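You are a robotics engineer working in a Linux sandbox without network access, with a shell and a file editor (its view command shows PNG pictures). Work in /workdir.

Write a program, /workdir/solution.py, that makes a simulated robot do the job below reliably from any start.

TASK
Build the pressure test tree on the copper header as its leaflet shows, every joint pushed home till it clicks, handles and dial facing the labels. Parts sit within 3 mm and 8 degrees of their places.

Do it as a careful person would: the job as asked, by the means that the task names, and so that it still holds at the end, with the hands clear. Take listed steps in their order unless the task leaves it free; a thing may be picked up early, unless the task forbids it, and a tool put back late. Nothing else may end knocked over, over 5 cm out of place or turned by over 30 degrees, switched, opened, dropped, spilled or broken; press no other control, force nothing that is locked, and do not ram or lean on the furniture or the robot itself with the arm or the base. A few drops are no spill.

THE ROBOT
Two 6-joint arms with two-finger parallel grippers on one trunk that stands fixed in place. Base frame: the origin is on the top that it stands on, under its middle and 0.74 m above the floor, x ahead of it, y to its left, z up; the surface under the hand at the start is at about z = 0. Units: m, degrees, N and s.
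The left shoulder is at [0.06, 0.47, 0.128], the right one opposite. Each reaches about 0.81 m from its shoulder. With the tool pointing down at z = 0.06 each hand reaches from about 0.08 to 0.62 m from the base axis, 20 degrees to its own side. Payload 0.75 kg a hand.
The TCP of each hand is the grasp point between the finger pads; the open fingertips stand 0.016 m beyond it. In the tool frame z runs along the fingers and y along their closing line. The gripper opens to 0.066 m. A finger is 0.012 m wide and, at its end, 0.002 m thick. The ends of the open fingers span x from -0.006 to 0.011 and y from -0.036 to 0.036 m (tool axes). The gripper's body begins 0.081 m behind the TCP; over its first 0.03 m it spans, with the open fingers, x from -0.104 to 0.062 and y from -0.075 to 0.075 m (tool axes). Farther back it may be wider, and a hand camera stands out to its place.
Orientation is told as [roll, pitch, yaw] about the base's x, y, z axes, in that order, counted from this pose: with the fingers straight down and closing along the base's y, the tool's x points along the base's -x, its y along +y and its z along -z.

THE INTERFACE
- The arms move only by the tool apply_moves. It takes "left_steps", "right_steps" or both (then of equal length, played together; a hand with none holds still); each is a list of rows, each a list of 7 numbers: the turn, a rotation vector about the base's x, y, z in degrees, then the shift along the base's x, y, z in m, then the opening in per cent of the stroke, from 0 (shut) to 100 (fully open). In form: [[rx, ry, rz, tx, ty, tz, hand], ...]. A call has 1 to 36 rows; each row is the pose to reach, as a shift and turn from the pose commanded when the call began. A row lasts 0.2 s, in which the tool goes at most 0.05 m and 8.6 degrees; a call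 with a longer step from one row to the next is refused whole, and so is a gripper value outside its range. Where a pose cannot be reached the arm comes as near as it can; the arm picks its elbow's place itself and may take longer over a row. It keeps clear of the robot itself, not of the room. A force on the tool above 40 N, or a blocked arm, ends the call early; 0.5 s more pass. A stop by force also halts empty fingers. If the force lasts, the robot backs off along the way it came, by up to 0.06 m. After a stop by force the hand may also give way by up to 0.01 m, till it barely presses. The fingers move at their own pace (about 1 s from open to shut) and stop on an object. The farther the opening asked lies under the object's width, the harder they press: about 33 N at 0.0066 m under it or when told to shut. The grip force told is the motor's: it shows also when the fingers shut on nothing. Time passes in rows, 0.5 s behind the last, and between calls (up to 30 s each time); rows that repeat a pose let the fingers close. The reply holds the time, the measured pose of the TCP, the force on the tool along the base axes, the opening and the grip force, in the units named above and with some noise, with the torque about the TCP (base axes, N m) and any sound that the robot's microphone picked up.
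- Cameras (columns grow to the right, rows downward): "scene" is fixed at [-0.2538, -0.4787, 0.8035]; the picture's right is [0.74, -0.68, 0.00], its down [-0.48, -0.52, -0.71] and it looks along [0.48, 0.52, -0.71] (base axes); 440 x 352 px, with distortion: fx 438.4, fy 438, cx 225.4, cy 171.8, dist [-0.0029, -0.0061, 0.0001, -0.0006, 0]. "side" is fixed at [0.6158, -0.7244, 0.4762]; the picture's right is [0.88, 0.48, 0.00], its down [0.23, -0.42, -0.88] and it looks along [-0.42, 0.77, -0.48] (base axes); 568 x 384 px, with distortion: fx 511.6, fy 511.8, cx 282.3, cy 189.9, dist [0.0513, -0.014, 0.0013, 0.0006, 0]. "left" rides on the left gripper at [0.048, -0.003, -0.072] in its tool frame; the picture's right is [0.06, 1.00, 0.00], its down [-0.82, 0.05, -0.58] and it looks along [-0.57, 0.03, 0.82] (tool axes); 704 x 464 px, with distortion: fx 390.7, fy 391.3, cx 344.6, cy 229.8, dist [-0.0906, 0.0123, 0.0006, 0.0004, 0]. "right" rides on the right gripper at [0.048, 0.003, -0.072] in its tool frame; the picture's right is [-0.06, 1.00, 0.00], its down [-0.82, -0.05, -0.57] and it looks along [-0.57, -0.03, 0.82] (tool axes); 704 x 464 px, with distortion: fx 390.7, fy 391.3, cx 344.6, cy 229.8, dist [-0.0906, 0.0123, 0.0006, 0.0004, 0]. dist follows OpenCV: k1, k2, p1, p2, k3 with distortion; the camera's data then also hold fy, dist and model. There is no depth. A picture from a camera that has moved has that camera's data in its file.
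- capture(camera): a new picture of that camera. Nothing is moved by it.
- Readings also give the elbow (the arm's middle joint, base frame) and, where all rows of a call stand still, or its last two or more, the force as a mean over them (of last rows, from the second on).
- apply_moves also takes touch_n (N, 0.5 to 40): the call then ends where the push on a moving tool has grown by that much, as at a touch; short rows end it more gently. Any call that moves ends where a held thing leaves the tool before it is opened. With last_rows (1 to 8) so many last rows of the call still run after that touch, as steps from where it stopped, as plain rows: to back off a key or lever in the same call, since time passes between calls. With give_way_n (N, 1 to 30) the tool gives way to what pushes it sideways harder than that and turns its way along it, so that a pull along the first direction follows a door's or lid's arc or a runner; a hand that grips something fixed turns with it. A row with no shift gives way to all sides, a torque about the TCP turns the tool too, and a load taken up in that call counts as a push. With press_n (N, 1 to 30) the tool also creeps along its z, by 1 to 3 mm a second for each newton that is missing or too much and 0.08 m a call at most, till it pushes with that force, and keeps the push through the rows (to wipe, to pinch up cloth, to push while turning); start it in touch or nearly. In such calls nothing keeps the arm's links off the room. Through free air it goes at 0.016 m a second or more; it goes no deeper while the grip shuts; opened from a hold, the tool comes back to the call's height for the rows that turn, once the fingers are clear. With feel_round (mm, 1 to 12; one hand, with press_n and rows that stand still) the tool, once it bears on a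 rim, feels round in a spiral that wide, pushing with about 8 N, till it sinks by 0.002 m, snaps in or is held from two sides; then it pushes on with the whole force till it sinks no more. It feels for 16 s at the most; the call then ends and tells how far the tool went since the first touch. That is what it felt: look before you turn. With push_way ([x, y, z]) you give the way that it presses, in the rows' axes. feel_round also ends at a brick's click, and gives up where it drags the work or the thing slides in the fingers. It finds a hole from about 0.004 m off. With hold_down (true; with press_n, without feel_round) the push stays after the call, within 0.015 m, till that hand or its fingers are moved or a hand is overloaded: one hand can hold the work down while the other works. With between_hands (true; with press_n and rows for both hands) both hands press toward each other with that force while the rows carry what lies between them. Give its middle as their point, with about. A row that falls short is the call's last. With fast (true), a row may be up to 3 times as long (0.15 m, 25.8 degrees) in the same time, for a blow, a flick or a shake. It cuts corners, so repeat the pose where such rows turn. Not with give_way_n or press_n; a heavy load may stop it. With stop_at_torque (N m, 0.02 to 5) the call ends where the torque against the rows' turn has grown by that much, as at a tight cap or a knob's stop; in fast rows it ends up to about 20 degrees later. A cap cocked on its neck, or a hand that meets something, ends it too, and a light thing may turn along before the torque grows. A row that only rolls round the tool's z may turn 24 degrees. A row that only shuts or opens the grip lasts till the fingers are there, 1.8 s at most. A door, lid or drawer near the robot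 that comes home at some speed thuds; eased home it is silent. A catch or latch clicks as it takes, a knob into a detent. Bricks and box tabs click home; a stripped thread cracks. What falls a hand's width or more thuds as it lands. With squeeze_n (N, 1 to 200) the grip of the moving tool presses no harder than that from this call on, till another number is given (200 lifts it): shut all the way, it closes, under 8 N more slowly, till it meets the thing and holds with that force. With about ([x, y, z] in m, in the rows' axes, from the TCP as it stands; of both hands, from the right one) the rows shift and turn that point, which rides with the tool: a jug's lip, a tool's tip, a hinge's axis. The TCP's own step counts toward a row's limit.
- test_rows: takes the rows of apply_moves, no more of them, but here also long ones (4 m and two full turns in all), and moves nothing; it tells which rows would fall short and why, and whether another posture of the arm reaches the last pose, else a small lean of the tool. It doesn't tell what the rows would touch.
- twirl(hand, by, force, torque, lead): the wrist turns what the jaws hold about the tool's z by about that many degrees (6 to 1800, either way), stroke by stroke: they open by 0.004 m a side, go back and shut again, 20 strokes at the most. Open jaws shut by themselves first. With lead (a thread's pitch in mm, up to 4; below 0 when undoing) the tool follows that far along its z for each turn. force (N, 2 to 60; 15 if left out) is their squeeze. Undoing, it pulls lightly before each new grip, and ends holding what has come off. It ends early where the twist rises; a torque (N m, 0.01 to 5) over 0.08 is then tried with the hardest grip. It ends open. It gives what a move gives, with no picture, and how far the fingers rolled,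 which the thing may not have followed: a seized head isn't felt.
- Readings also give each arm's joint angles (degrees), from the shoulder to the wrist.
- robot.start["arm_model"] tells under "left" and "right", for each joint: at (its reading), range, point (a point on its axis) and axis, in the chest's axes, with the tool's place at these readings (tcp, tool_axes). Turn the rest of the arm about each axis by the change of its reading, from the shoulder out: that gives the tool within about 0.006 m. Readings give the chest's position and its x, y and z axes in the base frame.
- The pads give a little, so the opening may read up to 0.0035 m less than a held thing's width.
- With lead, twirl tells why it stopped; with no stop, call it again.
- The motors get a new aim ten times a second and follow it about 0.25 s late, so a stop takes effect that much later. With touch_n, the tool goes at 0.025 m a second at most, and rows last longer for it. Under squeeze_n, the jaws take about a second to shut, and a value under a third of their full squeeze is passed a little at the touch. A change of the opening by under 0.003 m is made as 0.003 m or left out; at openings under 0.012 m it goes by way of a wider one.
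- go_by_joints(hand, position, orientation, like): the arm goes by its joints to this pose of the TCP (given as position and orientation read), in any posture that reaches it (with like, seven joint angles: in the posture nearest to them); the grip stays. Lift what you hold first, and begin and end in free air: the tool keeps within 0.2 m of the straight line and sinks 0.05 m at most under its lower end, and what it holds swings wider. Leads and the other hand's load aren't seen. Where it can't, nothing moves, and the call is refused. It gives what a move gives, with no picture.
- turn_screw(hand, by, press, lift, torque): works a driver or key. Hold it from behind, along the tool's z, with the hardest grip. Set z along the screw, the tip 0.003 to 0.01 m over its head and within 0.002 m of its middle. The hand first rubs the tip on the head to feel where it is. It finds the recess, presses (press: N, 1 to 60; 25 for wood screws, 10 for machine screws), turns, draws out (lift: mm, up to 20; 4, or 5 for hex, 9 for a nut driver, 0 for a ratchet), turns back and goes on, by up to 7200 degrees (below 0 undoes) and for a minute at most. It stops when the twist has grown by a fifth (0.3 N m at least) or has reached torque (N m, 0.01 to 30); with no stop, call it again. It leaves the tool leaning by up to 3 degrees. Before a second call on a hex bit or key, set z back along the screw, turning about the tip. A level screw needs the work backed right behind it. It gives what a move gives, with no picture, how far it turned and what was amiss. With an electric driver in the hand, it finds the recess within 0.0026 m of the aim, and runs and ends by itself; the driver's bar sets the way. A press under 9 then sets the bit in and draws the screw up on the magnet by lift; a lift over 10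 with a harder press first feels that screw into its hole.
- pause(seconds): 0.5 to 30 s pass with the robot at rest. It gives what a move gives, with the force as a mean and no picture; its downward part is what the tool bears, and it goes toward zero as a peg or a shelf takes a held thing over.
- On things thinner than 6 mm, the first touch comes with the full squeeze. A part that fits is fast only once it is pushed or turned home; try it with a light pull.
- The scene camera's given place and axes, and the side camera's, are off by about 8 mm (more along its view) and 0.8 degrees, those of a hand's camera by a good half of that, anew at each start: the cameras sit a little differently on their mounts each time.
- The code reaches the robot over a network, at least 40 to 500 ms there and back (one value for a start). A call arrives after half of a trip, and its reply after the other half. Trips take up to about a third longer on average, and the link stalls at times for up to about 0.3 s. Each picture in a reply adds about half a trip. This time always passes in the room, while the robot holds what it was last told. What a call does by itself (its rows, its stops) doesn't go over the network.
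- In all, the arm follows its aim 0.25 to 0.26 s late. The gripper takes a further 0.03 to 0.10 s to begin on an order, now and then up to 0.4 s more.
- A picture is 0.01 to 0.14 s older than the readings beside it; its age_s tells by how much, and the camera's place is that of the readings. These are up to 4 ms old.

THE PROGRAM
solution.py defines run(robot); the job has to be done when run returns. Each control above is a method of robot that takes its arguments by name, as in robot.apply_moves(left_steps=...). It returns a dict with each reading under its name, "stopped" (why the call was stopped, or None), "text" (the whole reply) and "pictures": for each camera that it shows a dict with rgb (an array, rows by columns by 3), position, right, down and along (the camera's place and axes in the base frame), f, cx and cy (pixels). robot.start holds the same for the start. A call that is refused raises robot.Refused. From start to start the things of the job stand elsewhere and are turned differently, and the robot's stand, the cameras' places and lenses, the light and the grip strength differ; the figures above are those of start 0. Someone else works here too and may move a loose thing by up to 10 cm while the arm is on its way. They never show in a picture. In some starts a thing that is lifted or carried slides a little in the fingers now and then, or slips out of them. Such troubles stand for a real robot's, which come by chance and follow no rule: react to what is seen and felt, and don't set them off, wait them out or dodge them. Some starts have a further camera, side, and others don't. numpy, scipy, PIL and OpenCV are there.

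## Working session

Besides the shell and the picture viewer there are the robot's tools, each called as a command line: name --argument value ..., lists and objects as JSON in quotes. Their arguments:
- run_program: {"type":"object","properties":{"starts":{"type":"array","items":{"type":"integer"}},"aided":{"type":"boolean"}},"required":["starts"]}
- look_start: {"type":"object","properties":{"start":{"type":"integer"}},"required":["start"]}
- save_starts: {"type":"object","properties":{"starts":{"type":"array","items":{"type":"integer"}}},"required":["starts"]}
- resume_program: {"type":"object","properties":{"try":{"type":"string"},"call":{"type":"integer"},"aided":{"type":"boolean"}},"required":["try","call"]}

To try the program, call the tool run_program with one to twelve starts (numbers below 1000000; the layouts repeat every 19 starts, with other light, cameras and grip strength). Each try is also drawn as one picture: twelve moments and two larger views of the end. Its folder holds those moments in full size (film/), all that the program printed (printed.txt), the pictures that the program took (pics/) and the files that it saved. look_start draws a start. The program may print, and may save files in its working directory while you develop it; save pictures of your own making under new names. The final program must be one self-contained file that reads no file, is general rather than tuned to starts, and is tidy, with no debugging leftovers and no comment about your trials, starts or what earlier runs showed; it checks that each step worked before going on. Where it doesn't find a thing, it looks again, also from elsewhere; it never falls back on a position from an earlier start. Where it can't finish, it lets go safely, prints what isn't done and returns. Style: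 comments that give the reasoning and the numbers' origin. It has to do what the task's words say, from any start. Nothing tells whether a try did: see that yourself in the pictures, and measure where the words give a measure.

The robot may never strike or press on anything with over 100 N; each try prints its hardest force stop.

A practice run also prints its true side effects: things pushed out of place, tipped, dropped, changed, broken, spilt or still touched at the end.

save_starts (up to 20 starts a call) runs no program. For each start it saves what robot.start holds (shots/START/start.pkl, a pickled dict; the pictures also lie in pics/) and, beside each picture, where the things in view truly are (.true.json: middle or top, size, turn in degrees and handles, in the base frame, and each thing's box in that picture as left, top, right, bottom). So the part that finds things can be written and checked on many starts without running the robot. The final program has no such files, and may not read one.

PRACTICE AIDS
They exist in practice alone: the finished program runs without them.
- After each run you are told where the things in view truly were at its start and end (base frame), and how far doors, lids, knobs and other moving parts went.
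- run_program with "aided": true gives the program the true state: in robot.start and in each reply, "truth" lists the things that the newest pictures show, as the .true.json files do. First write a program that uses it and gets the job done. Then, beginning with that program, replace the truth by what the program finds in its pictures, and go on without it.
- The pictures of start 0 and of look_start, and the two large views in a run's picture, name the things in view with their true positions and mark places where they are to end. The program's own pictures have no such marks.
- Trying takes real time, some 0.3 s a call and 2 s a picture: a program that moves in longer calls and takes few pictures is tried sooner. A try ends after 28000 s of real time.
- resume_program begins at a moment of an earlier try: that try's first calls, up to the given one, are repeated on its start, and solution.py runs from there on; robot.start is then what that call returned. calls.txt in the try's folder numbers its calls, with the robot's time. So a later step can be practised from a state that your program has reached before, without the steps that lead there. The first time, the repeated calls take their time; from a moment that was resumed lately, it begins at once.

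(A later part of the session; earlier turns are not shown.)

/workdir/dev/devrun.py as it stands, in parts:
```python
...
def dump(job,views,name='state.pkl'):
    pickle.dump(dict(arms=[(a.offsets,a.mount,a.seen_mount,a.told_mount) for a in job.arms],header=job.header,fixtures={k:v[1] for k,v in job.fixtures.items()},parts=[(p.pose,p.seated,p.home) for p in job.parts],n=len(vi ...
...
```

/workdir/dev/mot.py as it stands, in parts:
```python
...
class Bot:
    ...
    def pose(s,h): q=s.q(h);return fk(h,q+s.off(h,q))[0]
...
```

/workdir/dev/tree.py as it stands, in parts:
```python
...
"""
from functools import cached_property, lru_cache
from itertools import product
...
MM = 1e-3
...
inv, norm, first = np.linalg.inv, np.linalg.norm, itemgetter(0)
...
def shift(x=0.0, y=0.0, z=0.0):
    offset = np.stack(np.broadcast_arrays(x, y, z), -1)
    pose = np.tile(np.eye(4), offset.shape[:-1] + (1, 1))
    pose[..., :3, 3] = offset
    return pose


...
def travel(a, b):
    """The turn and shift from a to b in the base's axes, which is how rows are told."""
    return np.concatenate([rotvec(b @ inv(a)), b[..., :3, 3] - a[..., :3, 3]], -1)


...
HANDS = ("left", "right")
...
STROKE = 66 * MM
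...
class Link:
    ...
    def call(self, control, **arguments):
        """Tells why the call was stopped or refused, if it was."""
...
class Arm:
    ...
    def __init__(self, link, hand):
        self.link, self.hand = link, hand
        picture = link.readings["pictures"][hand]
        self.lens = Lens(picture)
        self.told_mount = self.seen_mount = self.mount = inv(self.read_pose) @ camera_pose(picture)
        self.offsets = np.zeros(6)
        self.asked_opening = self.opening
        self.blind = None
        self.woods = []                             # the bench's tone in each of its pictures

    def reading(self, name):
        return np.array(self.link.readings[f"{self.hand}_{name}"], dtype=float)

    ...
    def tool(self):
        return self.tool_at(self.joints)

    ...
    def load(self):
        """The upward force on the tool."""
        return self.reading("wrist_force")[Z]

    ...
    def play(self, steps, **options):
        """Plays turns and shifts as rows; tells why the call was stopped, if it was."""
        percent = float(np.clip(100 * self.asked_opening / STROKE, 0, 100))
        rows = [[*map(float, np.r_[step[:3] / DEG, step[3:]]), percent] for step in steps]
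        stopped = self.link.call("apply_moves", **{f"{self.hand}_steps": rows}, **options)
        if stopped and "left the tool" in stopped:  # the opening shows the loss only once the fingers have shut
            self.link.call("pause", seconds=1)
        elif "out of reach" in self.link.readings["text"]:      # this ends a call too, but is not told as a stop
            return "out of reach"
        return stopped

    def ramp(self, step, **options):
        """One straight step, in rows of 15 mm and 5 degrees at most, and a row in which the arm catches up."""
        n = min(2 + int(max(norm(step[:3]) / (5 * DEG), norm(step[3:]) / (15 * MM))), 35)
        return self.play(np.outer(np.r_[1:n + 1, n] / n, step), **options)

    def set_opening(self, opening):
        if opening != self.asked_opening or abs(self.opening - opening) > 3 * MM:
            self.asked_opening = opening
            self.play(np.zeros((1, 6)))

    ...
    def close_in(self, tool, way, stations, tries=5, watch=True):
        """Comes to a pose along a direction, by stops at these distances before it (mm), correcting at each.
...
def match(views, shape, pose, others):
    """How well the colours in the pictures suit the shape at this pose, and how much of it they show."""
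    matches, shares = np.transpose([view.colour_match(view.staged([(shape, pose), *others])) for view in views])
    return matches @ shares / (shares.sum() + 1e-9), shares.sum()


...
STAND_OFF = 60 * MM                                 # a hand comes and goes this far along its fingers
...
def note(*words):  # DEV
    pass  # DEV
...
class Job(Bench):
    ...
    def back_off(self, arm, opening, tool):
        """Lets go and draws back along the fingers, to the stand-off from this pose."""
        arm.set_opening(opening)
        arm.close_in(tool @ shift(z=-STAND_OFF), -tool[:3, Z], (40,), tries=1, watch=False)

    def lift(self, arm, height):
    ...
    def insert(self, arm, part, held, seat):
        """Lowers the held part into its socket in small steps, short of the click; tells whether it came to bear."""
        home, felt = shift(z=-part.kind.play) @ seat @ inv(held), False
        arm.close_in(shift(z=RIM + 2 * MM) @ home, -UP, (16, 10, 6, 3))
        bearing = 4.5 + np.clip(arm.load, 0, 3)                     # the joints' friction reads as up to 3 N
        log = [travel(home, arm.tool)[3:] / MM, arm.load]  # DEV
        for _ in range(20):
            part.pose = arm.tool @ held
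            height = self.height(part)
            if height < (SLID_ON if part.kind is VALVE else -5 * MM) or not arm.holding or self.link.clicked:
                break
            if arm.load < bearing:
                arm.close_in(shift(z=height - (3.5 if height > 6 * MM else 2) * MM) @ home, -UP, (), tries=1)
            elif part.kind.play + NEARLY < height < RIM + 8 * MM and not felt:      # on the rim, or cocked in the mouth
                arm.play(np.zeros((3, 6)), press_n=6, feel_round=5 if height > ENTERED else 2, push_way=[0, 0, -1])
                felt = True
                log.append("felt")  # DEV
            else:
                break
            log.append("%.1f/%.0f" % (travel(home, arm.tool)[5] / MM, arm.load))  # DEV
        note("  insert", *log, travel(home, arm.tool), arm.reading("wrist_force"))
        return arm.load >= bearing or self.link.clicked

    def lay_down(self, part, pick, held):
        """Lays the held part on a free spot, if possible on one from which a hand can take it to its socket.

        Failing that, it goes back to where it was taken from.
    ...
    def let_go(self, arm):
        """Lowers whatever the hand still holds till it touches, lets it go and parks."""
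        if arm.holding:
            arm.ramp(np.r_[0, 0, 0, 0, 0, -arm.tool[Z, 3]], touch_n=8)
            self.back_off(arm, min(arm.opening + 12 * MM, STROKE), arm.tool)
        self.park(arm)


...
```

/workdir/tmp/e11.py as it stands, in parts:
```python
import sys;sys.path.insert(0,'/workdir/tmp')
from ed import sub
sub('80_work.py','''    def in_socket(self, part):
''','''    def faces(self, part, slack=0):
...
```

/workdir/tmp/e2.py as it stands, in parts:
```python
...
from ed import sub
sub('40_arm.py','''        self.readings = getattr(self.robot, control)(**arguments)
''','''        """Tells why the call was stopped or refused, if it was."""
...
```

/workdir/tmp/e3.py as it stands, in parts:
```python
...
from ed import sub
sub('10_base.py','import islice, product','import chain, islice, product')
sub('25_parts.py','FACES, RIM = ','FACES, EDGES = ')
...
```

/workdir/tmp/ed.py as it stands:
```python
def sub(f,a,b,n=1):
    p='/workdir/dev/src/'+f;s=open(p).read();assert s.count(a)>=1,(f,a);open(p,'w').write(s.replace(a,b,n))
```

```bash
cd /workdir; export OMP_NUM_THREADS=1 OPENBLAS_NUM_THREADS=1; python tmp/tr9.py 039_start56 120 138; python tmp/tr9.py 039_start53 218 225; cat tmp/tr9.py; cat dev/rec.py
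```

```text
120 r 3 [ 0.2  0.  -0.1] [ 0.8  0.4 -3.5] 0  pos [300.2  33.8 127.9] F [-0.9, -2.6, 3.2] op 14.3  
121 r 3 [ 0.1 -0.1  0. ] [ 0.7  0.1 -3.5] 0  pos [301.1  34.7 127.8] F [-0.3, -1.4, 4.8] op 14.3  
122 r 3 [-0.2 -0.2  0.1] [ 0.1 -0.5 -3.5] 0  pos [301.7  35.9 127.9] F [0.5, -1.7, 9.5] op 14.3  
123 r 3 [0. 0. 0.] [0. 0. 0.] 0 {'press_n': 6, 'feel_round': 5, 'push_way': [0, 0, -1]} pos [306.1  27.5 120.9] F [0.6, -0.3, -0.5] op 14.3 stopped in row 3 (right hand): it sank and bears a 
124 r 3 [-0.5 -0.  -0.2] [-4.9  6.5 -3.6] 0  pos [306.5  29.4 120.9] F [-1.9, -5.4, 1.5] op 14.3  
125 r 3 [-0.2 -0.3  0.7] [-5.3  4.6 -3.5] 0  pos [304.8  34.  117.9] F [-1.0, -5.2, 0.3] op 14.1  
126 r 3 [-0.1  0.5  0.4] [-3.5 -0.  -3.5] 0  pos [303.8  34.7 116.7] F [0.9, -4.8, 2.5] op 14.1  
127 r 3 [-0.2  0.4 -0.1] [-1.8 -0.5 -3.5] 0  pos [303.7  35.1 116.6] F [2.9, -1.3, 3.1] op 14.1  
128 r 3 [-0.3  0.4 -0. ] [-1.7 -0.8 -3.5] 0  pos [303.6  35.  114.5] F [3.3, 0.0, 1.7] op 14.1  
129 r 3 [-0.4  0.4 -0.1] [-1.6 -0.7 -3.5] 0  pos [303.6  35.  113.3] F [4.4, 2.3, 3.7] op 14.3  
130 r 3 [-0.4  0.4 -0.1] [-1.6 -0.7 -3.5] 0  pos [302.8  34.4 110.1] F [6.1, 1.9, 3.5] op 14.3  
131 r 3 [-0.2  0.2  0.1] [-1.  -0.3 -2. ] 0  pos [303.   34.2 108.1] F [8.6, 3.4, 3.9] op 14.4  
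132 r 3 [-0.3  0.   0.2] [-1.2 -0.1 -2. ] 0  pos [303.1  34.1 107.7] F [4.2, 3.1, 5.4] op 14.6  
133 r 1 [0. 0. 0.] [0. 0. 0.] 47  pos [290.9  36.8 102.9] F [2.0, 2.4, 2.7] op 30.8  
134 r 5 [ 1.1 -0.9 -0.7] [ 18.2 -15.8  18.7] 47  pos [292.9  32.9 103.3] F [8.5, 22.8, -10.5] op 32.9  
135 r 7 [ 0.9 -0.7 -1.9] [ 28.2 -38.   46. ] 47  pos [293.5  30.1 106.4] F [-0.1, -1.8, 0.7] op 34.9 stopped in row 3 (right hand): the force on the to 
136 r 1 [0. 0. 0.] [0. 0. 0.] 100  pos [292.5  30.6 105.6] F [-2.4, -2.3, -0.5] op 65.9  
137 capture {'camera': 'right'}
138 r 22 [ -48.8   26.9 -104.3] [ -25.5 -497.1  164.4] 100  pos [ 269.5 -461.8  276.9] F [1.9, 0.4, 1.3] op 65.9  
218 r 3 [-1.2  0.4 -0.1] [ 0.8 -2.4 -6.1] 0  pos [299.5  -1.6 138. ] F [-1.3, -3.8, 23.4] op 0.0  
219 r 3 [-1.1  0.4 -0.1] [ 0.3 -1.9 -5.9] 0  pos [299.5  -1.5 137.9] F [-1.2, -2.5, 29.4] op 0.0  
220 r 3 [-0.9  0.4  0. ] [-0.6 -0.9 -5.7] 0  pos [299.6  -1.6 137.9] F [-0.3, -1.9, 32.0] op 0.0  
221 r 3 [-0.9  0.3 -0.1] [ 0.7 -1.1 -5.5] 0  pos [299.7  -1.5 137.8] F [-2.1, -3.4, 32.3] op 0.0  
222 r 3 [-1.   0.5  0.1] [-1.7 -0.7 -5.8] 0  pos [299.7   0.1 137. ] F [-1.2, -2.9, 37.4] op 0.0  snap
223 r 7 [10.1 -4.4  0.1] [ 3.9 11.5 66.2] 0  pos [297.9   0.4 137.7] F [-0.2, -1.6, 0.2] op 0.0 stopped in row 3 (right hand): the force on the to 
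224 r 4 [0. 0. 0.] [-0.1 -0.1 26.7] 0  pos [298.4  -0.2 164. ] F [-2.2, -2.7, -1.2] op 0.0  
225 r 4 [ 0.1 -0.   0. ] [-0.5  0.2 20.4] 0  pos [298.9   0.5 187.2] F [-2.3, -5.8, -1.2] op 0.0  
"print calls of a run between two numbers"
import sys;sys.path.insert(0,'/workdir/dev')
from devrun import *
run,a,b=sys.argv[1],int(sys.argv[2]),int(sys.argv[3]);L=load('runs/'+run)
for i in range(a,b+1):
    c,k,r=L[i]
    if c!='apply_moves': print(i,c,k);continue
    h=[h for h in HANDS if h+'_steps' in k][0];rows=k[h+'_steps'];t=np.array(rows[-1])
    print(i,h[0],len(rows),(t[:3]).round(1),(t[3:6]*1e3).round(1),round(t[6]),{x:y for x,y in k.items() if 'steps' not in x} or '','pos',(np.array(r[h+'_position'])*1e3).round(1),'F',r[h+'_wrist_force'],'op',round(r[h+'_opening']*1e3,1),str(r['stopped'] or '')[:50],r.get('heard') or '')
import pickle,numpy as np
class Rec:
    "dev wrapper: logs every reply"
    def __init__(s,robot,n=0):
        s._r=robot;s.n=n;s.truth={};s.start=robot.start;s.Refused=robot.Refused;s.log=[("start",{"n":n},robot.start)];s.f=open('log.pkl','wb');s._w(s.log[0])
    def _w(s,e): pickle.dump(e,s.f);s.f.flush()
    def __getattr__(s,n):
        def f(**k):
            r=getattr(s._r,n)(**k);s._w((n,k,r));s.n+=1
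            s.truth.update({t['name'].replace(' push-fit','').replace(' riser','').replace('hammer ','').replace('test gauge','gauge').replace('air fill ',''):t for t in r.get('truth') or []})
            if r.get('stopped') or r.get('heard'): print(f'   ! call {s.n}',str(r.get('stopped'))[:150],'heard',r.get('heard'))
            return r
        return f
def load(p):
    out=[]
    with open(p+'/log.pkl','rb') as f:
        while True:
            try: out.append(pickle.load(f))
            except EOFError: return out
```

```bash
cd /workdir; export OMP_NUM_THREADS=1 OPENBLAS_NUM_THREADS=1; cat > tmp/r1.py <<'EOF'
import sys,glob,os,re;sys.path.insert(0,'/workdir/dev')
from devrun import *
R=[]
for d in sorted(sum((glob.glob('runs/'+p) for p in sys.argv[1:]),[])):
    L=load(d);last=L[0][2];lead=np.zeros(3);op={h:100 for h in HANDS}
    marks=[(int(m[2]),m[1]) for m in re.finditer(r'== (\S+).*: call (\d+)',open(d+'/log.txt').read())]
    for i,(c,k,r) in enumerate(L[1:],1):
        if c=='capture': lead=np.zeros(3);continue
        if c=='apply_moves':
            h=[h for h in HANDS if h+'_steps' in k][0];t=np.array(k[h+'_steps'][-1])
            mv=np.array(r[h+'_position'])-last[h+'_position']
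            if op[h]==0 and t[6]>0 and last[h+'_opening']>.005:
                tag=[m for n,m in marks if n<i][-1]
                if tag=='bring' and last[h+'_position'][2]<.09: tag='lay'
                nxt=[e for e in L[i+1:i+4] if e[0]=='apply_moves'][:2]
                F=max(norm(e[2][h+'_wrist_force']) for e in nxt)
                R.append((tag,lead*1e3,mv*1e3,F,d,i,np.array(last[h+'_wrist_force'])))
            lead=np.zeros(3) if r['stopped'] else lead+t[3:6]-mv
            op[h]=t[6]
        last=r
pickle.dump(R,open('tmp/r1.pkl','wb'))
for tag in ('bring','lay','twist','square_up'):
    A=[r for r in R if r[0]==tag]
    if not A: continue
    l,m=np.array([r[1] for r in A]),np.array([r[2] for r in A])
    print(tag,len(A),'jump mean',m.mean(0).round(1),'sd',m.std(0).round(1),'max',abs(m).max(0).round(1),'lead mean',l.mean(0).round(1),'sd',l.std(0).round(1),'corr',[round(np.corrcoef(l[:,j],m[:,j])[0,1],2) for j in range(3)],'slope',[round((l[:,j]@m[:,j])/(l[:,j]@l[:,j]),2) for j in range(3)])
    for r in sorted(A,key=lambda r:-r[3])[:6]: print('    ',r[4][5:],r[5],r[1].round(),r[2].round(),round(r[3]),r[6])
EOF
python tmp/r1.py '039_*' '034_*'
```

```text
bring 207 jump mean [-0.2  0.  -3.1] sd [2.8 1.8 2.1] max [12.2 10.   8.9] lead mean [-0.4 -0.3 -7.5] sd [4.1 2.5 4.1] corr [np.float64(0.81), np.float64(0.71), np.float64(0.24)] slope [np.float64(0.56), np.float64(0.51), np.float64(0.34)]
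     039_start51 504 [ -4.   0. -10.] [-5. -1. -6.] 27 [-0.2  2.8  9.4]
     039_start56 133 [-19.   1. -15.] [-12.   3.  -5.] 27 [4.2 3.1 5.4]
     034_start47 317 [  2.  -3. -16.] [ 3. -1. -4.] 9 [-0.9  1.2  5.2]
     034_start36 135 [ -2.  -1. -13.] [0. 0. 0.] 7 [ 0.3 -0.3  7.6]
     039_start48 475 [  2.   3. -11.] [ 0.  0. -0.] 7 [-0.4 -0.7  5.7]
     034_start39 131 [-17.   3. -10.] [-9.  2. -2.] 7 [ 3.1 -0.5  5.8]
lay 38 jump mean [ 0.  -0.2 -0.8] sd [1.6 0.9 1.7] max [4.5 2.4 8.8] lead mean [ -0.4   0.4 -20.6] sd [2.2 4.7 6.8] corr [np.float64(0.19), np.float64(-0.13), np.float64(0.31)] slope [np.float64(0.14), np.float64(-0.03), np.float64(0.04)]
     034_start37 317 [  3.   4. -20.] [ 0.  0. -0.] 7 [-0.3 -0.9 -0.4]
     039_start56 541 [  0.  -5. -27.] [-1.  1. -2.] 7 [-0.2  0.4  0.1]
     039_start52 499 [ -0.   1. -11.] [-0. -1. -1.] 6 [-1.4 -0.9  2.5]
     039_start54 373 [  2.  -2. -13.] [ 0.  0. -0.] 5 [0.  3.1 0.2]
     039_start42 446 [ -1.  -6. -22.] [ 4. -1.  1.] 5 [0.  2.4 2.6]
     034_start44 402 [ -3.  -4. -20.] [ 0. -0. -0.] 4 [ 0.8 -0.5  0.3]
twist 92 jump mean [-0.4  0.2 -0.2] sd [0.7 0.6 0.8] max [3.5 2.4 2.6] lead mean [-0.8 -0.2  0.3] sd [1.7 1.3 3.4] corr [np.float64(0.4), np.float64(0.17), np.float64(0.27)] slope [np.float64(0.22), np.float64(0.06), np.float64(0.06)]
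     039_start49 762 [ 0. -1. -6.] [0. 0. 0.] 6 [ 1.3 -1.5 -2.4]
     034_start47 689 [-1. -0. -0.] [-0.  0.  0.] 5 [-0.9 -1.5 -1.5]
     039_start50 641 [ 1.  2. -6.] [ 0. -1. -2.] 5 [-2.7 -1.7  1.9]
     034_start44 508 [-1.  0.  0.] [-1.  0. -1.] 5 [-1.6 -1.9  0.5]
     034_start46 679 [-0. -3. -8.] [-1.  1.  0.] 5 [ 0.8 -0.2 -2.5]
     039_start55 634 [-2.  2.  2.] [0. 0. 0.] 5 [-0.4  2.2 -0.2]
```

```bash
cd /workdir; export OMP_NUM_THREADS=1 OPENBLAS_NUM_THREADS=1; python tmp/tr9.py 039_start41 150 174; python - <<'EOF'
import sys,glob,re,collections;sys.path.insert(0,'/workdir/dev')
from rec import load
C=collections.Counter()
for d in sorted(glob.glob('runs/039_*')):
    for c,k,r in load(d)[1:]:
        if 'feel_round' in k:
            C[re.sub(r'[-\d.]+','#',r['text'].split('\n')[0])[:260]]+=1
for k,v in C.items(): print(v,k)
EOF
```

```text
150 r 17 [ -1.9   0.3 -10.8] [ 14.1 272.9  41.8] 0  pos [307.6 131.  151.6] F [-1.9, -3.9, 0.5] op 14.4  
151 capture {'camera': 'right'}
152 r 3 [ 0.4  0.6 -0.4] [ 1.1 -1.3 -7.1] 0  pos [309.6 131.8 147.7] F [0.9, 2.2, 0.3] op 14.4  
153 r 3 [-0.2  0.5 -0.1] [-0.3 -1.8 -9.2] 0  pos [309.5 128.6 138.3] F [1.8, 2.3, 0.8] op 14.4  
154 r 3 [ 0.3  0.1 -0. ] [-0.2  0.4 -3.7] 0  pos [310.9 128.8 138.4] F [0.2, 0.0, 1.2] op 14.4  
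155 r 3 [0.1 0.2 0.1] [-1.2  0.3 -6.8] 0  pos [309.6 129.1 132.3] F [0.3, 0.2, 1.0] op 14.4  
156 r 3 [-0.3 -0.  -0.1] [-0.2  0.1 -3.7] 0  pos [310.2 127.3 126.5] F [-1.6, -2.1, 1.4] op 14.4  
157 r 3 [ 0.1 -0.1  0.2] [-0.6  1.4 -3.5] 0  pos [310.4 127.7 126.5] F [-2.6, -4.5, 3.9] op 14.4  
158 r 3 [ 0.  -0.2  0.1] [-0.8  1.1 -3.5] 0  pos [311.1 130.6 126.5] F [-0.3, -2.0, 5.0] op 14.4  
159 r 3 [-0.4  0.2  0.1] [-1.3 -0.9 -3.4] 0  pos [310.9 131.2 126.4] F [0.1, -2.6, 6.3] op 14.4  
160 r 3 [0. 0. 0.] [0. 0. 0.] 0 {'press_n': 6, 'feel_round': 5, 'push_way': [0, 0, -1]} pos [311.7 125.3 125.7] F [0.3, 4.7, 7.0] op 14.4  
161 r 3 [-0. -0.  0.] [-0. -0.  4.] 0  pos [312.1 123.6 125.2] F [-0.5, 2.9, 5.9] op 14.4  
162 r 3 [ 0.3 -0.1 -0.1] [-0.3  1.2  3.9] 0  pos [313.3 121.5 125.4] F [-0.8, 0.9, 3.3] op 14.4  
163 r 3 [ 1.1 -0.5  0.2] [-1.6  3.8  3.9] 0  pos [319.8 119.9 125.9] F [-1.6, -2.7, -0.6] op 14.4  
164 r 3 [0.8 0.1 0.5] [-8.1  5.4  4. ] 0  pos [314.2 125.2 128.4] F [-0.1, -1.5, 0.3] op 14.4  
165 r 3 [-0. -0.  0.] [-0.  -0.   5.2] 0  pos [314.4 125.  128.3] F [1.0, 0.5, -1.1] op 14.4  
166 r 4 [ 0.  -0.1  0.2] [-0.2  0.1 25.1] 0  pos [314.2 127.3 149. ] F [-0.6, -1.0, -1.4] op 14.4  
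167 capture {'camera': 'right'}
168 r 17 [ 0.9 -0.8 10.2] [ -20.3 -270.   -41.7] 0  pos [ 293.3 -143.1  129.4] F [-0.7, 0.5, 1.0] op 14.4  
169 r 5 [-1.4  0.6 -0.3] [  0.6   0.4 -37.8] 0  pos [ 293.8 -143.2   91.1] F [1.1, -0.8, 1.1] op 14.4  
170 r 3 [-0.3 -0.2  0.1] [  0.4   0.5 -11.4] 0  pos [ 294.7 -142.9   82.9] F [-0.7, -2.1, 10.6] op 14.4  
171 r 3 [-0.4 -0.2  0.1] [ -0.1   0.4 -12. ] 0  pos [ 295.7 -138.4   83.1] F [-2.9, -3.9, 19.8] op 14.4  
172 r 1 [0. 0. 0.] [0. 0. 0.] 47  pos [ 295.8 -138.1   83. ] F [-0.3, 0.5, -0.4] op 30.4  
173 r 4 [-0.  -0.1 -0. ] [  3.3 -14.   13.9] 47  pos [ 296.9 -155.8   75.5] F [2.5, 1.2, -2.6] op 30.4  
174 r 6 [ 2.2 -0.2 -1. ] [  8.6 -23.9  49. ] 47  pos [ 302.5 -180.2  122.8] F [0.7, 1.0, -2.4] op 30.4  
38 time_s: #
```

```bash
cd /workdir; export OMP_NUM_THREADS=1 OPENBLAS_NUM_THREADS=1; python - <<'EOF'
import sys,glob,re,collections;sys.path.insert(0,'/workdir/dev')
from rec import load
C=collections.Counter()
for d in sorted(glob.glob('runs/039_*')):
    for c,k,r in load(d)[1:]:
        if 'feel_round' in k:
            t=[l for l in r['text'].split('\n') if not re.match(r'(time_s|left_|right_|chest)',l)]
            C[re.sub(r'[-\d.]*\d','#',' | '.join(t))[:330]]+=1
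for k,v in C.items(): print(v,k)
EOF
```

```text
3 right joints allow a turn about the tool's z of: [#, #] | the right tool went since the first touch: [#, #, #]
17 right joints allow a turn about the tool's z of: [#, #] | the right tool went since the first touch: [#, #, #] | stopped in row # (right hand): it sank and bears again, or is held from two sides; the commanded pose is now the measured one
15 left joints allow a turn about the tool's z of: [#, #] | the left tool went since the first touch: [#, #, #] | stopped in row # (left hand): it sank and bears again, or is held from two sides; the commanded pose is now the measured one
1 left joints allow a turn about the tool's z of: [#, #] | the left tool went since the first touch: [#, #, #]
2 right joints allow a turn about the tool's z of: [#, #] | the right tool went since the first touch: [#, #, #] | stops so far: #, the hardest at # N | stopped in row # (right hand): it sank and bears again, or is held from two sides; the commanded pose is now the measured one
```

```bash
cd /workdir; export OMP_NUM_THREADS=1 OPENBLAS_NUM_THREADS=1; cat > tmp/e12.py <<'EOF'
import sys;sys.path.insert(0,'/workdir/tmp')
from ed import sub
sub('40_arm.py','''        self.asked_opening = self.opening
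        self.blind = None
''','''        self.asked_opening = self.opening
        self.lead = np.zeros(6)                     # how much farther the command has gone than the tool
        self.blind = None
''')
sub('40_arm.py','''        stopped = self.link.call("apply_moves", **{f"{self.hand}_steps": rows}, **options)
''','''        before = self.read_pose
        stopped = self.link.call("apply_moves", **{f"{self.hand}_steps": rows}, **options)
        self.lead = np.zeros(6) if stopped or options else self.lead + steps[-1] - travel(before, self.read_pose)
''')
sub('40_arm.py','''    def set_opening(self, opening):
''','''    @contextmanager
    def easing_off(self):
        """Where the tool is held up, the command runs ahead of it, and it would jump on coming free: by 10 mm after
        a few steps. So whatever lead the command gains in this block is taken back at its end."""
        self.lead = np.zeros(6)
        yield
        if norm(self.lead[3:]) > 2 * MM:
            self.ramp(-self.lead)

    def set_opening(self, opening):
''')
sub('10_base.py','''from functools import''','''from contextlib import contextmanager
from functools import''')
sub('80_work.py','''        """Lets go and draws back along the fingers, to the stand-off from this pose."""
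        arm.set_opening(opening)
        arm.close_in(tool @ shift(z=-STAND_OFF), -tool[:3, Z], (40,), tries=1, watch=False)
''','''        """Lets go and draws back along the fingers, to the stand-off from this pose. If they catch, they open wider."""
        for wider in (0, 12 * MM, STROKE):
            arm.set_opening(min(opening + wider, STROKE))
            arm.lead = np.zeros(6)
            if not arm.close_in(tool @ shift(z=-STAND_OFF), -tool[:3, Z], (47, 33), tries=1):
                return
            note("  caught", arm.reading("wrist_force"), arm.lead)
            arm.ease_off()
''')
EOF
cat > tmp/e12.py <<'EOF'
import sys;sys.path.insert(0,'/workdir/tmp')
from ed import sub
sub('40_arm.py','''        self.asked_opening = self.opening
        self.blind = None
''','''        self.asked_opening = self.opening
        self.lead = np.zeros(6)                     # what the command has gained on the tool since it was free
        self.blind = None
''')
sub('40_arm.py','''        stopped = self.link.call("apply_moves", **{f"{self.hand}_steps": rows}, **options)
''','''        before = self.read_pose
        stopped = self.link.call("apply_moves", **{f"{self.hand}_steps": rows}, **options)
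        self.lead = np.zeros(6) if stopped or options else self.lead + steps[-1] - travel(before, self.read_pose)
''')
sub('40_arm.py','''    def set_opening(self, opening):
''','''    def mark_free(self):
        self.lead = np.zeros(6)

    def ease_off(self):
        """Takes back the command's lead over a tool that is held up, which would else jump by 10 mm on coming free."""
        self.ramp(-self.lead)

    def set_opening(self, opening):
''')
sub('80_work.py','''        """Lets go and draws back along the fingers, to the stand-off from this pose."""
        arm.set_opening(opening)
        arm.close_in(tool @ shift(z=-STAND_OFF), -tool[:3, Z], (40,), tries=1, watch=False)
''','''        """Lets go and draws back along the fingers, to the stand-off from this pose. If they catch, they open wider."""
        for wider in (0, 12 * MM, STROKE):
            arm.set_opening(min(opening + wider, STROKE))
            arm.mark_free()
            if not arm.close_in(tool @ shift(z=-STAND_OFF), -tool[:3, Z], (47, 33), tries=1):
                return
            note("  caught", arm.reading("wrist_force"), arm.lead)
            arm.ease_off()
''')
sub('80_work.py','''        bearing = 4.5 + np.clip(arm.load, 0, 3)  ''','''        arm.mark_free()
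        bearing = 4.5 + np.clip(arm.load, 0, 3)  ''')
sub('80_work.py','''        note("  insert", *log, travel(home, arm.tool), arm.reading("wrist_force"))
        return arm.load >= bearing or self.link.clicked
''','''        note("  insert", *log, travel(home, arm.tool), arm.reading("wrist_force"))
        bears = arm.load >= bearing or self.link.clicked
        arm.ease_off()
        note("  eased", travel(home, arm.tool), arm.reading("wrist_force"))
        return bears
''')
sub('80_work.py','''            self.back_off(arm, min(arm.opening + 12 * MM, STROKE), arm.tool)''','''            self.back_off(arm, arm.opening + 12 * MM, arm.tool)''')
EOF
python tmp/e12.py; sh dev/build.sh; grep -n "back_off" dev/tree.py; awk 'length>120' dev/tree.py | grep -v "note(\|# DEV"
```

```text
1838:    def back_off(self, arm, opening, tool):
1866:        self.back_off(arm, opening, arm.tool)
1898:        self.back_off(arm, max(arm.asked_opening, pick.opening), planned)
2009:                self.back_off(arm, pick.opening, arm.tool)
2066:                return self.back_off(arm, opening, arm.tool)
2099:        self.back_off(arm, pick.opening, arm.tool)
2179:            self.back_off(arm, arm.opening + 12 * MM, arm.tool)
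```

run_program --starts '[56,51,58,59,60,61,62,63,64,65]' --aided true

```text
start 56: the program ran to its end; ended at 1595 s after 856 calls; force stops 0; side effects: none; picture: runs/040_start56/film.png
truly, at the start (base frame, m): red riser pipe middle [0.29, -0.242, 0.036], turned -90.0 degrees; red push-fit valve middle [0.4, -0.07, 0.02], turned 138.0 degrees; hammer arrestor middle [0.429, -0.3, 0.013], turned -36.0 degrees; blue riser pipe middle [0.22, -0.242, 0.036], turned -90.0 degrees; blue push-fit valve middle [0.22, 0.078, 0.02], turned 1.0 degrees; test gauge middle [0.148, -0.079, 0.011], turned 162.0 degrees; white riser pipe middle [0.36, -0.242, 0.036], turned -90.0 degrees; white push-fit valve middle [0.373, 0.087, 0.021], turned 68.0 degrees; air fill nipple middle [0.166, -0.296, 0.011], turned 165.0 degrees; shower trim plate middle [0.285, -0.53, 0.017], turned -90.0 degrees; shower lever middle [0.43, -0.538, 0.018], turned 180.0 degrees
truly, at the end (base frame, m): red riser pipe middle [0.3, 0.035, 0.083], turned -74.0 degrees; red push-fit valve middle [0.293, 0.035, 0.132], turned -91.0 degrees; hammer arrestor middle [0.299, 0.035, 0.195], turned -176.0 degrees; blue riser pipe middle [0.3, -0.05, 0.083], turned -90.0 degrees; blue push-fit valve middle [0.293, -0.05, 0.132], turned -91.0 degrees; test gauge middle [0.299, -0.051, 0.192], turned -90.0 degrees; white riser pipe middle [0.3, -0.135, 0.083], turned -88.0 degrees; white push-fit valve middle [0.293, -0.135, 0.132], turned -91.0 degrees; air fill nipple middle [0.3, -0.135, 0.18], turned 99.0 degrees; shower trim plate middle [0.285, -0.53, 0.017], turned -90.0 degrees; shower lever middle [0.43, -0.538, 0.018], turned 180.0 degrees
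bring:12 search:3 laid:3 twist:1 press:9 rev:2
9 home; yaws [('-0.9', '-1.0'), ('-1.3', '-1.0'), ('-0.8', '-1.0'), ('0.2', '0.0')]

start 51: the program ran to its end; ended at 1481 s after 859 calls; force stops 0; side effects: none; picture: runs/040_start51/film.png
truly, at the start (base frame, m): red riser pipe middle [0.29, -0.092, 0.036], turned -90.0 degrees; red push-fit valve middle [0.423, 0.167, 0.02], turned 32.0 degrees; hammer arrestor middle [0.147, -0.208, 0.013], turned 145.0 degrees; blue riser pipe middle [0.22, -0.092, 0.036], turned -90.0 degrees; blue push-fit valve middle [0.41, 0.3, 0.019], turned 160.0 degrees; test gauge middle [0.3, -0.22, 0.011], turned -56.0 degrees; white riser pipe middle [0.36, -0.092, 0.036], turned -90.0 degrees; white push-fit valve middle [0.144, 0.276, 0.02], turned -93.0 degrees; air fill nipple middle [0.129, 0.121, 0.011], turned 30.0 degrees; pressure test tree leaflet middle [0.589, 0.1, 0.133], turned -90.0 degrees; shower trim plate middle [0.285, -0.38, 0.017], turned -90.0 degrees; shower lever middle [0.43, -0.388, 0.018], turned 180.0 degrees
truly, at the end (base frame, m): red riser pipe middle [0.3, 0.185, 0.083], turned -103.0 degrees; red push-fit valve middle [0.293, 0.185, 0.132], turned -91.0 degrees; hammer arrestor middle [0.299, 0.185, 0.195], turned -115.0 degrees; blue riser pipe middle [0.3, 0.1, 0.083], turned -94.0 degrees; blue push-fit valve middle [0.293, 0.1, 0.132], turned -90.0 degrees; test gauge middle [0.3, 0.1, 0.192], turned -90.0 degrees; white riser pipe middle [0.3, 0.015, 0.083], turned -104.0 degrees; white push-fit valve middle [0.293, 0.015, 0.132], turned -91.0 degrees; air fill nipple middle [0.299, 0.015, 0.18], turned 120.0 degrees; shower trim plate middle [0.285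, -0.38, 0.017], turned -90.0 degrees; shower lever middle [0.43, -0.388, 0.018], turned 180.0 degrees; shower valve leaflet middle [0.589, -0.62, 0.133], turned -90.0 degrees; chrome sleeve middle [0.368, -0.8, 0.025], turned -90.0 degrees
bring:11 search:2 laid:2 twist:2 press:9 felt:2 rev:2
9 home; yaws [('-1.2', '-1.0'), ('-1.2', '0.0'), ('-0.5', '-1.0'), ('0.8', '0.0')]

start 58: the program ran to its end; ended at 1305 s after 764 calls; force stops 0; side effects: none; picture: runs/040_start58/film.png
truly, at the start (base frame, m): red riser pipe middle [0.29, -0.092, 0.036], turned -90.0 degrees; red push-fit valve middle [0.21, 0.029, 0.017], turned -36.0 degrees; hammer arrestor middle [0.12, 0.081, 0.013], turned -141.0 degrees; blue riser pipe middle [0.22, -0.092, 0.036], turned -90.0 degrees; blue push-fit valve middle [0.428, 0.106, 0.02], turned 10.0 degrees; test gauge middle [0.281, -0.265, 0.011], turned 81.0 degrees; white riser pipe middle [0.36, -0.092, 0.036], turned -90.0 degrees; white push-fit valve middle [0.328, 0.381, 0.017], turned -173.0 degrees; air fill nipple middle [0.409, 0.002, 0.011], turned 8.0 degrees; pressure test tree leaflet middle [0.575, 0.07, 0.133], turned -88.0 degrees; shower trim plate middle [0.285, -0.38, 0.017], turned -90.0 degrees; shower lever middle [0.43, -0.388, 0.018], turned 180.0 degrees
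truly, at the end (base frame, m): red riser pipe middle [0.3, 0.185, 0.083], turned -34.0 degrees; red push-fit valve middle [0.294, 0.185, 0.132], turned -91.0 degrees; hammer arrestor middle [0.301, 0.186, 0.195], turned -151.0 degrees; blue riser pipe middle [0.3, 0.1, 0.083], turned -61.0 degrees; blue push-fit valve middle [0.294, 0.1, 0.132], turned -91.0 degrees; test gauge middle [0.3, 0.1, 0.192], turned -89.0 degrees; white riser pipe middle [0.3, 0.015, 0.083], turned -151.0 degrees; white push-fit valve middle [0.293, 0.015, 0.132], turned -91.0 degrees; air fill nipple middle [0.3, 0.015, 0.18], turned 122.0 degrees; shower trim plate middle [0.284, -0.383, 0.017], turned -89.0 degrees; shower lever middle [0.43, -0.388, 0.018], turned 180.0 degrees; shower valve leaflet middle [0.589, -0.62, 0.133], turned -90.0 degrees; chrome sleeve middle [0.368, -0.8, 0.025], turned -90.0 degrees
bring:10 search:2 twist:3 press:9 felt:2 slip:1
9 home; yaws [('-0.7', '-1.0'), ('-0.7', '-1.0'), ('-0.7', '-1.0'), ('1.6', '1.0')]

start 59: the program ran to its end; ended at 1627 s after 938 calls; force stops 0; side effects: none; picture: runs/040_start59/film.png
truly, at the start (base frame, m): red riser pipe middle [0.29, 0.008, 0.036], turned -90.0 degrees; red push-fit valve middle [0.399, 0.439, 0.02], turned -164.0 degrees; hammer arrestor middle [0.408, -0.128, 0.013], turned -176.0 degrees; blue riser pipe middle [0.22, 0.008, 0.036], turned -90.0 degrees; blue push-fit valve middle [0.078, 0.21, 0.02], turned 138.0 degrees; test gauge middle [0.168, 0.143, 0.011], turned -49.0 degrees; white riser pipe middle [0.36, 0.008, 0.036], turned -90.0 degrees; white push-fit valve middle [0.106, 0.277, 0.02], turned -169.0 degrees; air fill nipple middle [0.421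, 0.088, 0.011], turned -44.0 degrees; shower trim plate middle [0.285, -0.28, 0.017], turned -90.0 degrees; pressure test tree leaflet middle [0.589, 0.2, 0.133], turned -90.0 degrees; shower lever middle [0.43, -0.288, 0.018], turned 180.0 degrees
truly, at the end (base frame, m): red riser pipe middle [0.3, 0.285, 0.083], turned -44.0 degrees; red push-fit valve middle [0.293, 0.285, 0.132], turned -90.0 degrees; hammer arrestor middle [0.299, 0.285, 0.195], turned 67.0 degrees; blue riser pipe middle [0.3, 0.2, 0.083], turned -45.0 degrees; blue push-fit valve middle [0.293, 0.2, 0.132], turned -90.0 degrees; test gauge middle [0.299, 0.201, 0.192], turned -89.0 degrees; white riser pipe middle [0.3, 0.115, 0.083], turned -165.0 degrees; white push-fit valve middle [0.293, 0.115, 0.132], turned -90.0 degrees; air fill nipple middle [0.299, 0.114, 0.18], turned 78.0 degrees; shower trim plate middle [0.285, -0.28, 0.017], turned -90.0 degrees; shower lever middle [0.43, -0.288, 0.018], turned 180.0 degrees; chrome sleeve middle [0.368, -0.7, 0.025], turned -90.0 degrees; shower valve leaflet middle [0.589, -0.52, 0.133], turned -90.0 degrees; pressure test tree leaflet middle [0.589, 0.2, 0.133], turned -90.0 degrees
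bring:13 search:4 laid:4 twist:2 press:9 felt:2 rev:2
9 home; yaws [('0.5', '0.0'), ('0.4', '0.0'), ('-0.5', '0.0'), ('0.9', '1.0')]

start 60: the program ran to its end; ended at 1366 s after 820 calls; force stops 0; side effects: none; picture: runs/040_start60/film.png
truly, at the start (base frame, m): red riser pipe middle [0.29, -0.142, 0.036], turned -90.0 degrees; red push-fit valve middle [0.429, -0.015, 0.019], turned 124.0 degrees; hammer arrestor middle [0.402, 0.029, 0.013], turned 176.0 degrees; blue riser pipe middle [0.22, -0.142, 0.036], turned -90.0 degrees; blue push-fit valve middle [0.342, 0.313, 0.018], turned -63.0 degrees; test gauge middle [0.221, -0.275, 0.011], turned -58.0 degrees; white riser pipe middle [0.36, -0.142, 0.036], turned -90.0 degrees; white push-fit valve middle [0.137, 0.34, 0.02], turned 158.0 degrees; air fill nipple middle [0.079, -0.128, 0.011], turned -20.0 degrees; pressure test tree leaflet middle [0.589, 0.05, 0.133], turned -90.0 degrees; shower trim plate middle [0.285, -0.43, 0.017], turned -90.0 degrees; shower lever middle [0.43, -0.438, 0.018], turned 180.0 degrees
truly, at the end (base frame, m): red riser pipe middle [0.3, 0.135, 0.083], turned -110.0 degrees; red push-fit valve middle [0.293, 0.135, 0.132], turned -90.0 degrees; hammer arrestor middle [0.3, 0.135, 0.195], turned -156.0 degrees; blue riser pipe middle [0.3, 0.05, 0.083], turned -53.0 degrees; blue push-fit valve middle [0.293, 0.05, 0.132], turned -89.0 degrees; test gauge middle [0.299, 0.05, 0.192], turned -90.0 degrees; white riser pipe middle [0.3, -0.035, 0.083], turned -122.0 degrees; white push-fit valve middle [0.293, -0.036, 0.132], turned -90.0 degrees; air fill nipple middle [0.299, -0.037, 0.18], turned -139.0 degrees; shower trim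 plate middle [0.285, -0.43, 0.017], turned -90.0 degrees; shower lever middle [0.43, -0.438, 0.018], turned 180.0 degrees; shower valve leaflet middle [0.589, -0.67, 0.133], turned -90.0 degrees
bring:11 search:2 laid:1 twist:2 press:9 felt:2 rev:1 slip:1
9 home; yaws [('-0.2', '0.0'), ('0.4', '1.0'), ('0.5', '0.0'), ('-0.3', '0.0')]

start 61: the program ran to its end; ended at 1360 s after 820 calls; force stops 0; side effects: none; picture: runs/040_start61/film.png
truly, at the start (base frame, m): red riser pipe middle [0.29, -0.242, 0.036], turned -90.0 degrees; red push-fit valve middle [0.158, 0.093, 0.017], turned -7.0 degrees; hammer arrestor middle [0.422, -0.13, 0.013], turned 121.0 degrees; blue riser pipe middle [0.22, -0.242, 0.036], turned -90.0 degrees; blue push-fit valve middle [0.416, 0.143, 0.02], turned -90.0 degrees; test gauge middle [0.261, -0.381, 0.011], turned -56.0 degrees; white riser pipe middle [0.36, -0.242, 0.036], turned -90.0 degrees; white push-fit valve middle [0.179, -0.075, 0.017], turned 2.0 degrees; air fill nipple middle [0.402, -0.07, 0.011], turned -93.0 degrees; pressure test tree leaflet middle [0.589, -0.05, 0.133], turned -90.0 degrees; shower trim plate middle [0.285, -0.53, 0.017], turned -90.0 degrees; shower lever middle [0.43, -0.538, 0.018], turned 180.0 degrees
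truly, at the end (base frame, m): red riser pipe middle [0.3, 0.035, 0.083], turned -73.0 degrees; red push-fit valve middle [0.294, 0.035, 0.132], turned -91.0 degrees; hammer arrestor middle [0.3, 0.036, 0.195], turned -135.0 degrees; blue riser pipe middle [0.3, -0.05, 0.083], turned -72.0 degrees; blue push-fit valve middle [0.293, -0.05, 0.132], turned -89.0 degrees; test gauge middle [0.3, -0.05, 0.192], turned -89.0 degrees; white riser pipe middle [0.3, -0.135, 0.083], turned -90.0 degrees; white push-fit valve middle [0.293, -0.135, 0.132], turned -89.0 degrees; air fill nipple middle [0.3, -0.135, 0.18], turned -147.0 degrees; shower trim plate middle [0.285, -0.53, 0.017], turned -90.0 degrees; shower lever middle [0.43, -0.538, 0.018], turned 180.0 degrees
bring:12 search:3 twist:2 press:9 felt:4 slip:1
9 home; yaws [('-1.2', '-1.0'), ('1.2', '1.0'), ('1.5', '1.0'), ('0.9', '1.0')]

start 62: the program ran to its end; ended at 1486 s after 791 calls; force stops 1, the hardest at 42 N; side effects: none; picture: runs/040_start62/film.png
truly, at the start (base frame, m): red riser pipe middle [0.29, -0.192, 0.036], turned -90.0 degrees; red push-fit valve middle [0.409, 0.302, 0.02], turned 86.0 degrees; hammer arrestor middle [0.175, -0.305, 0.013], turned -78.0 degrees; blue riser pipe middle [0.22, -0.192, 0.036], turned -90.0 degrees; blue push-fit valve middle [0.252, 0.215, 0.029], turned -25.0 degrees; test gauge middle [0.333, -0.325, 0.011], turned -100.0 degrees; white riser pipe middle [0.36, -0.192, 0.036], turned -90.0 degrees; white push-fit valve middle [0.413, 0.058, 0.02], turned -110.0 degrees; air fill nipple middle [0.215, -0.055, 0.011], turned 20.0 degrees; shower trim plate middle [0.285, -0.48, 0.017], turned -90.0 degrees; pressure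 test tree leaflet middle [0.589, 0.0, 0.133], turned -90.0 degrees; shower lever middle [0.43, -0.488, 0.018], turned 180.0 degrees
truly, at the end (base frame, m): red riser pipe middle [0.3, 0.085, 0.083], turned -90.0 degrees; red push-fit valve middle [0.293, 0.085, 0.132], turned -89.0 degrees; hammer arrestor middle [0.3, 0.085, 0.195], turned -112.0 degrees; blue riser pipe middle [0.3, 0.0, 0.083], turned -49.0 degrees; blue push-fit valve middle [0.293, 0.001, 0.132], turned -92.0 degrees; test gauge middle [0.299, 0.002, 0.192], turned -88.0 degrees; white riser pipe middle [0.3, -0.085, 0.083], turned -81.0 degrees; white push-fit valve middle [0.293, -0.085, 0.132], turned -89.0 degrees; air fill nipple middle [0.299, -0.086, 0.18], turned -139.0 degrees; shower trim plate middle [0.285, -0.48, 0.017], turned -90.0 degrees; shower lever middle [0.43, -0.488, 0.018], turned 180.0 degrees; shower valve leaflet middle [0.589, -0.72, 0.133], turned -90.0 degrees
bring:9 search:2 laid:1 twist:2 press:10 nopush:1
! call 466 stopped in row 3 (left hand): the force on the tool passed its limit at 42 N (the readings are from
9 home; yaws [('0.5', '1.0'), ('-1.7', '-2.0'), ('1.0', '1.0'), ('1.3', '2.0')]

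start 63: the program ran to its end; ended at 2020 s after 1070 calls; force stops 0; side effects: none; picture: runs/040_start63/film.png
truly, at the start (base frame, m): red riser pipe middle [0.29, -0.142, 0.036], turned -90.0 degrees; red push-fit valve middle [0.167, 0.1, 0.02], turned 54.0 degrees; hammer arrestor middle [0.34, -0.272, 0.013], turned 141.0 degrees; blue riser pipe middle [0.22, -0.142, 0.036], turned -90.0 degrees; blue push-fit valve middle [0.106, 0.27, 0.02], turned 122.0 degrees; test gauge middle [0.254, -0.282, 0.011], turned 7.0 degrees; white riser pipe middle [0.36, -0.142, 0.036], turned -90.0 degrees; white push-fit valve middle [0.402, 0.251, 0.02], turned 179.0 degrees; air fill nipple middle [0.218, -0.012, 0.011], turned 166.0 degrees; pressure test tree leaflet middle [0.574, 0.045, 0.133], turned -90.0 degrees; shower trim plate middle [0.285, -0.43, 0.017], turned -90.0 degrees; shower lever middle [0.43, -0.438, 0.018], turned 180.0 degrees
truly, at the end (base frame, m): red riser pipe middle [0.3, 0.135, 0.083], turned -94.0 degrees; red push-fit valve middle [0.293, 0.135, 0.132], turned -91.0 degrees; hammer arrestor middle [0.3, 0.135, 0.195], turned -126.0 degrees; blue riser pipe middle [0.3, 0.05, 0.083], turned -139.0 degrees; blue push-fit valve middle [0.293, 0.05, 0.132], turned -90.0 degrees; test gauge middle [0.3, 0.05, 0.192], turned -90.0 degrees; white riser pipe middle [0.3, -0.035, 0.083], turned -62.0 degrees; white push-fit valve middle [0.293, -0.035, 0.132], turned -89.0 degrees; air fill nipple middle [0.299, -0.036, 0.18], turned -128.0 degrees; shower trim plate middle [0.285, -0.43, 0.017], turned -90.0 degrees; shower lever middle [0.43, -0.438, 0.018], turned 180.0 degrees; shower valve leaflet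 middle [0.589, -0.67, 0.133], turned -90.0 degrees
bring:21 search:5 laid:3 drag:2 twist:2 press:9 felt:5 rev:2 touched:8
9 home; yaws [('-0.5', '-1.0'), ('-0.6', '0.0'), ('1.4', '1.0'), ('0.6', '0.0')]

start 64: the program ran to its end; ended at 1317 s after 714 calls; force stops 0; side effects: none; picture: runs/040_start64/film.png
truly, at the start (base frame, m): red riser pipe middle [0.29, -0.092, 0.036], turned -90.0 degrees; red push-fit valve middle [0.184, 0.077, 0.02], turned 107.0 degrees; hammer arrestor middle [0.097, -0.248, 0.013], turned -144.0 degrees; blue riser pipe middle [0.22, -0.092, 0.036], turned -90.0 degrees; blue push-fit valve middle [0.24, 0.345, 0.026], turned 126.0 degrees; test gauge middle [0.138, -0.106, 0.011], turned -54.0 degrees; white riser pipe middle [0.36, -0.092, 0.036], turned -90.0 degrees; white push-fit valve middle [0.085, 0.16, 0.02], turned 176.0 degrees; air fill nipple middle [0.128, 0.005, 0.011], turned 110.0 degrees; pressure test tree leaflet middle [0.535, 0.185, 0.133], turned -90.0 degrees; shower trim plate middle [0.285, -0.38, 0.017], turned -90.0 degrees; shower lever middle [0.43, -0.387, 0.018], turned 180.0 degrees
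truly, at the end (base frame, m): red riser pipe middle [0.3, 0.185, 0.083], turned -51.0 degrees; red push-fit valve middle [0.294, 0.185, 0.132], turned -91.0 degrees; hammer arrestor middle [0.3, 0.186, 0.195], turned -119.0 degrees; blue riser pipe middle [0.3, 0.1, 0.083], turned -155.0 degrees; blue push-fit valve middle [0.293, 0.1, 0.132], turned -91.0 degrees; test gauge middle [0.3, 0.1, 0.192], turned -91.0 degrees; white riser pipe middle [0.3, 0.015, 0.083], turned -61.0 degrees; white push-fit valve middle [0.293, 0.015, 0.132], turned -91.0 degrees; air fill nipple middle [0.3, 0.015, 0.18], turned 121.0 degrees; shower trim plate middle [0.285, -0.38, 0.017], turned -90.0 degrees; shower lever middle [0.43, -0.387, 0.018], turned 180.0 degrees; shower valve leaflet middle [0.589, -0.62, 0.133], turned -90.0 degrees; pressure test tree leaflet middle [0.535, 0.185, 0.133], turned -90.0 degrees; chrome sleeve middle [0.368, -0.8, 0.025], turned -90.0 degrees
bring:9 twist:1 press:9 felt:3
9 home; yaws [('-0.7', '-1.0'), ('-0.9', '-1.0'), ('-1.3', '-1.0'), ('-0.1', '-1.0')]

start 65: the program ran to its end; ended at 1459 s after 890 calls; force stops 0; side effects: none; picture: runs/040_start65/film.png
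truly, at the start (base frame, m): red riser pipe middle [0.29, -0.092, 0.036], turned -90.0 degrees; red push-fit valve middle [0.424, 0.299, 0.021], turned 9.0 degrees; hammer arrestor middle [0.144, -0.004, 0.013], turned 171.0 degrees; blue riser pipe middle [0.22, -0.092, 0.036], turned -90.0 degrees; blue push-fit valve middle [0.087, 0.216, 0.02], turned -146.0 degrees; test gauge middle [0.172, 0.151, 0.011], turned 142.0 degrees; white riser pipe middle [0.36, -0.092, 0.036], turned -90.0 degrees; white push-fit valve middle [0.385, 0.073, 0.017], turned 71.0 degrees; air fill nipple middle [0.183, -0.208, 0.011], turned 110.0 degrees; pressure test tree leaflet middle [0.541, 0.03, 0.133], turned -90.0 degrees; shower trim plate middle [0.285, -0.38, 0.017], turned -90.0 degrees; shower lever middle [0.43, -0.388, 0.018], turned 180.0 degrees
truly, at the end (base frame, m): red riser pipe middle [0.3, 0.185, 0.083], turned -44.0 degrees; red push-fit valve middle [0.293, 0.185, 0.132], turned -90.0 degrees; hammer arrestor middle [0.3, 0.185, 0.195], turned 84.0 degrees; blue riser pipe middle [0.3, 0.1, 0.083], turned -65.0 degrees; blue push-fit valve middle [0.293, 0.1, 0.132], turned -91.0 degrees; test gauge middle [0.299, 0.101, 0.192], turned -90.0 degrees; white riser pipe middle [0.3, 0.015, 0.083], turned -116.0 degrees; white push-fit valve middle [0.293, 0.015, 0.132], turned -90.0 degrees; air fill nipple middle [0.299, 0.015, 0.18], turned 116.0 degrees; shower trim plate middle [0.285, -0.38, 0.017], turned -90.0 degrees; shower lever middle [0.43, -0.388, 0.018], turned 180.0 degrees; shower valve leaflet middle [0.589, -0.62, 0.133], turned -90.0 degrees; chrome sleeve middle [0.368, -0.8, 0.025], turned -90.0 degrees
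bring:10 search:2 laid:2 twist:4 press:10 felt:2 rev:1
9 home; yaws [('-0.1', '0.0'), ('-1.1', '-1.0'), ('-0.0', '0.0'), ('0.4', '0.0')]
```

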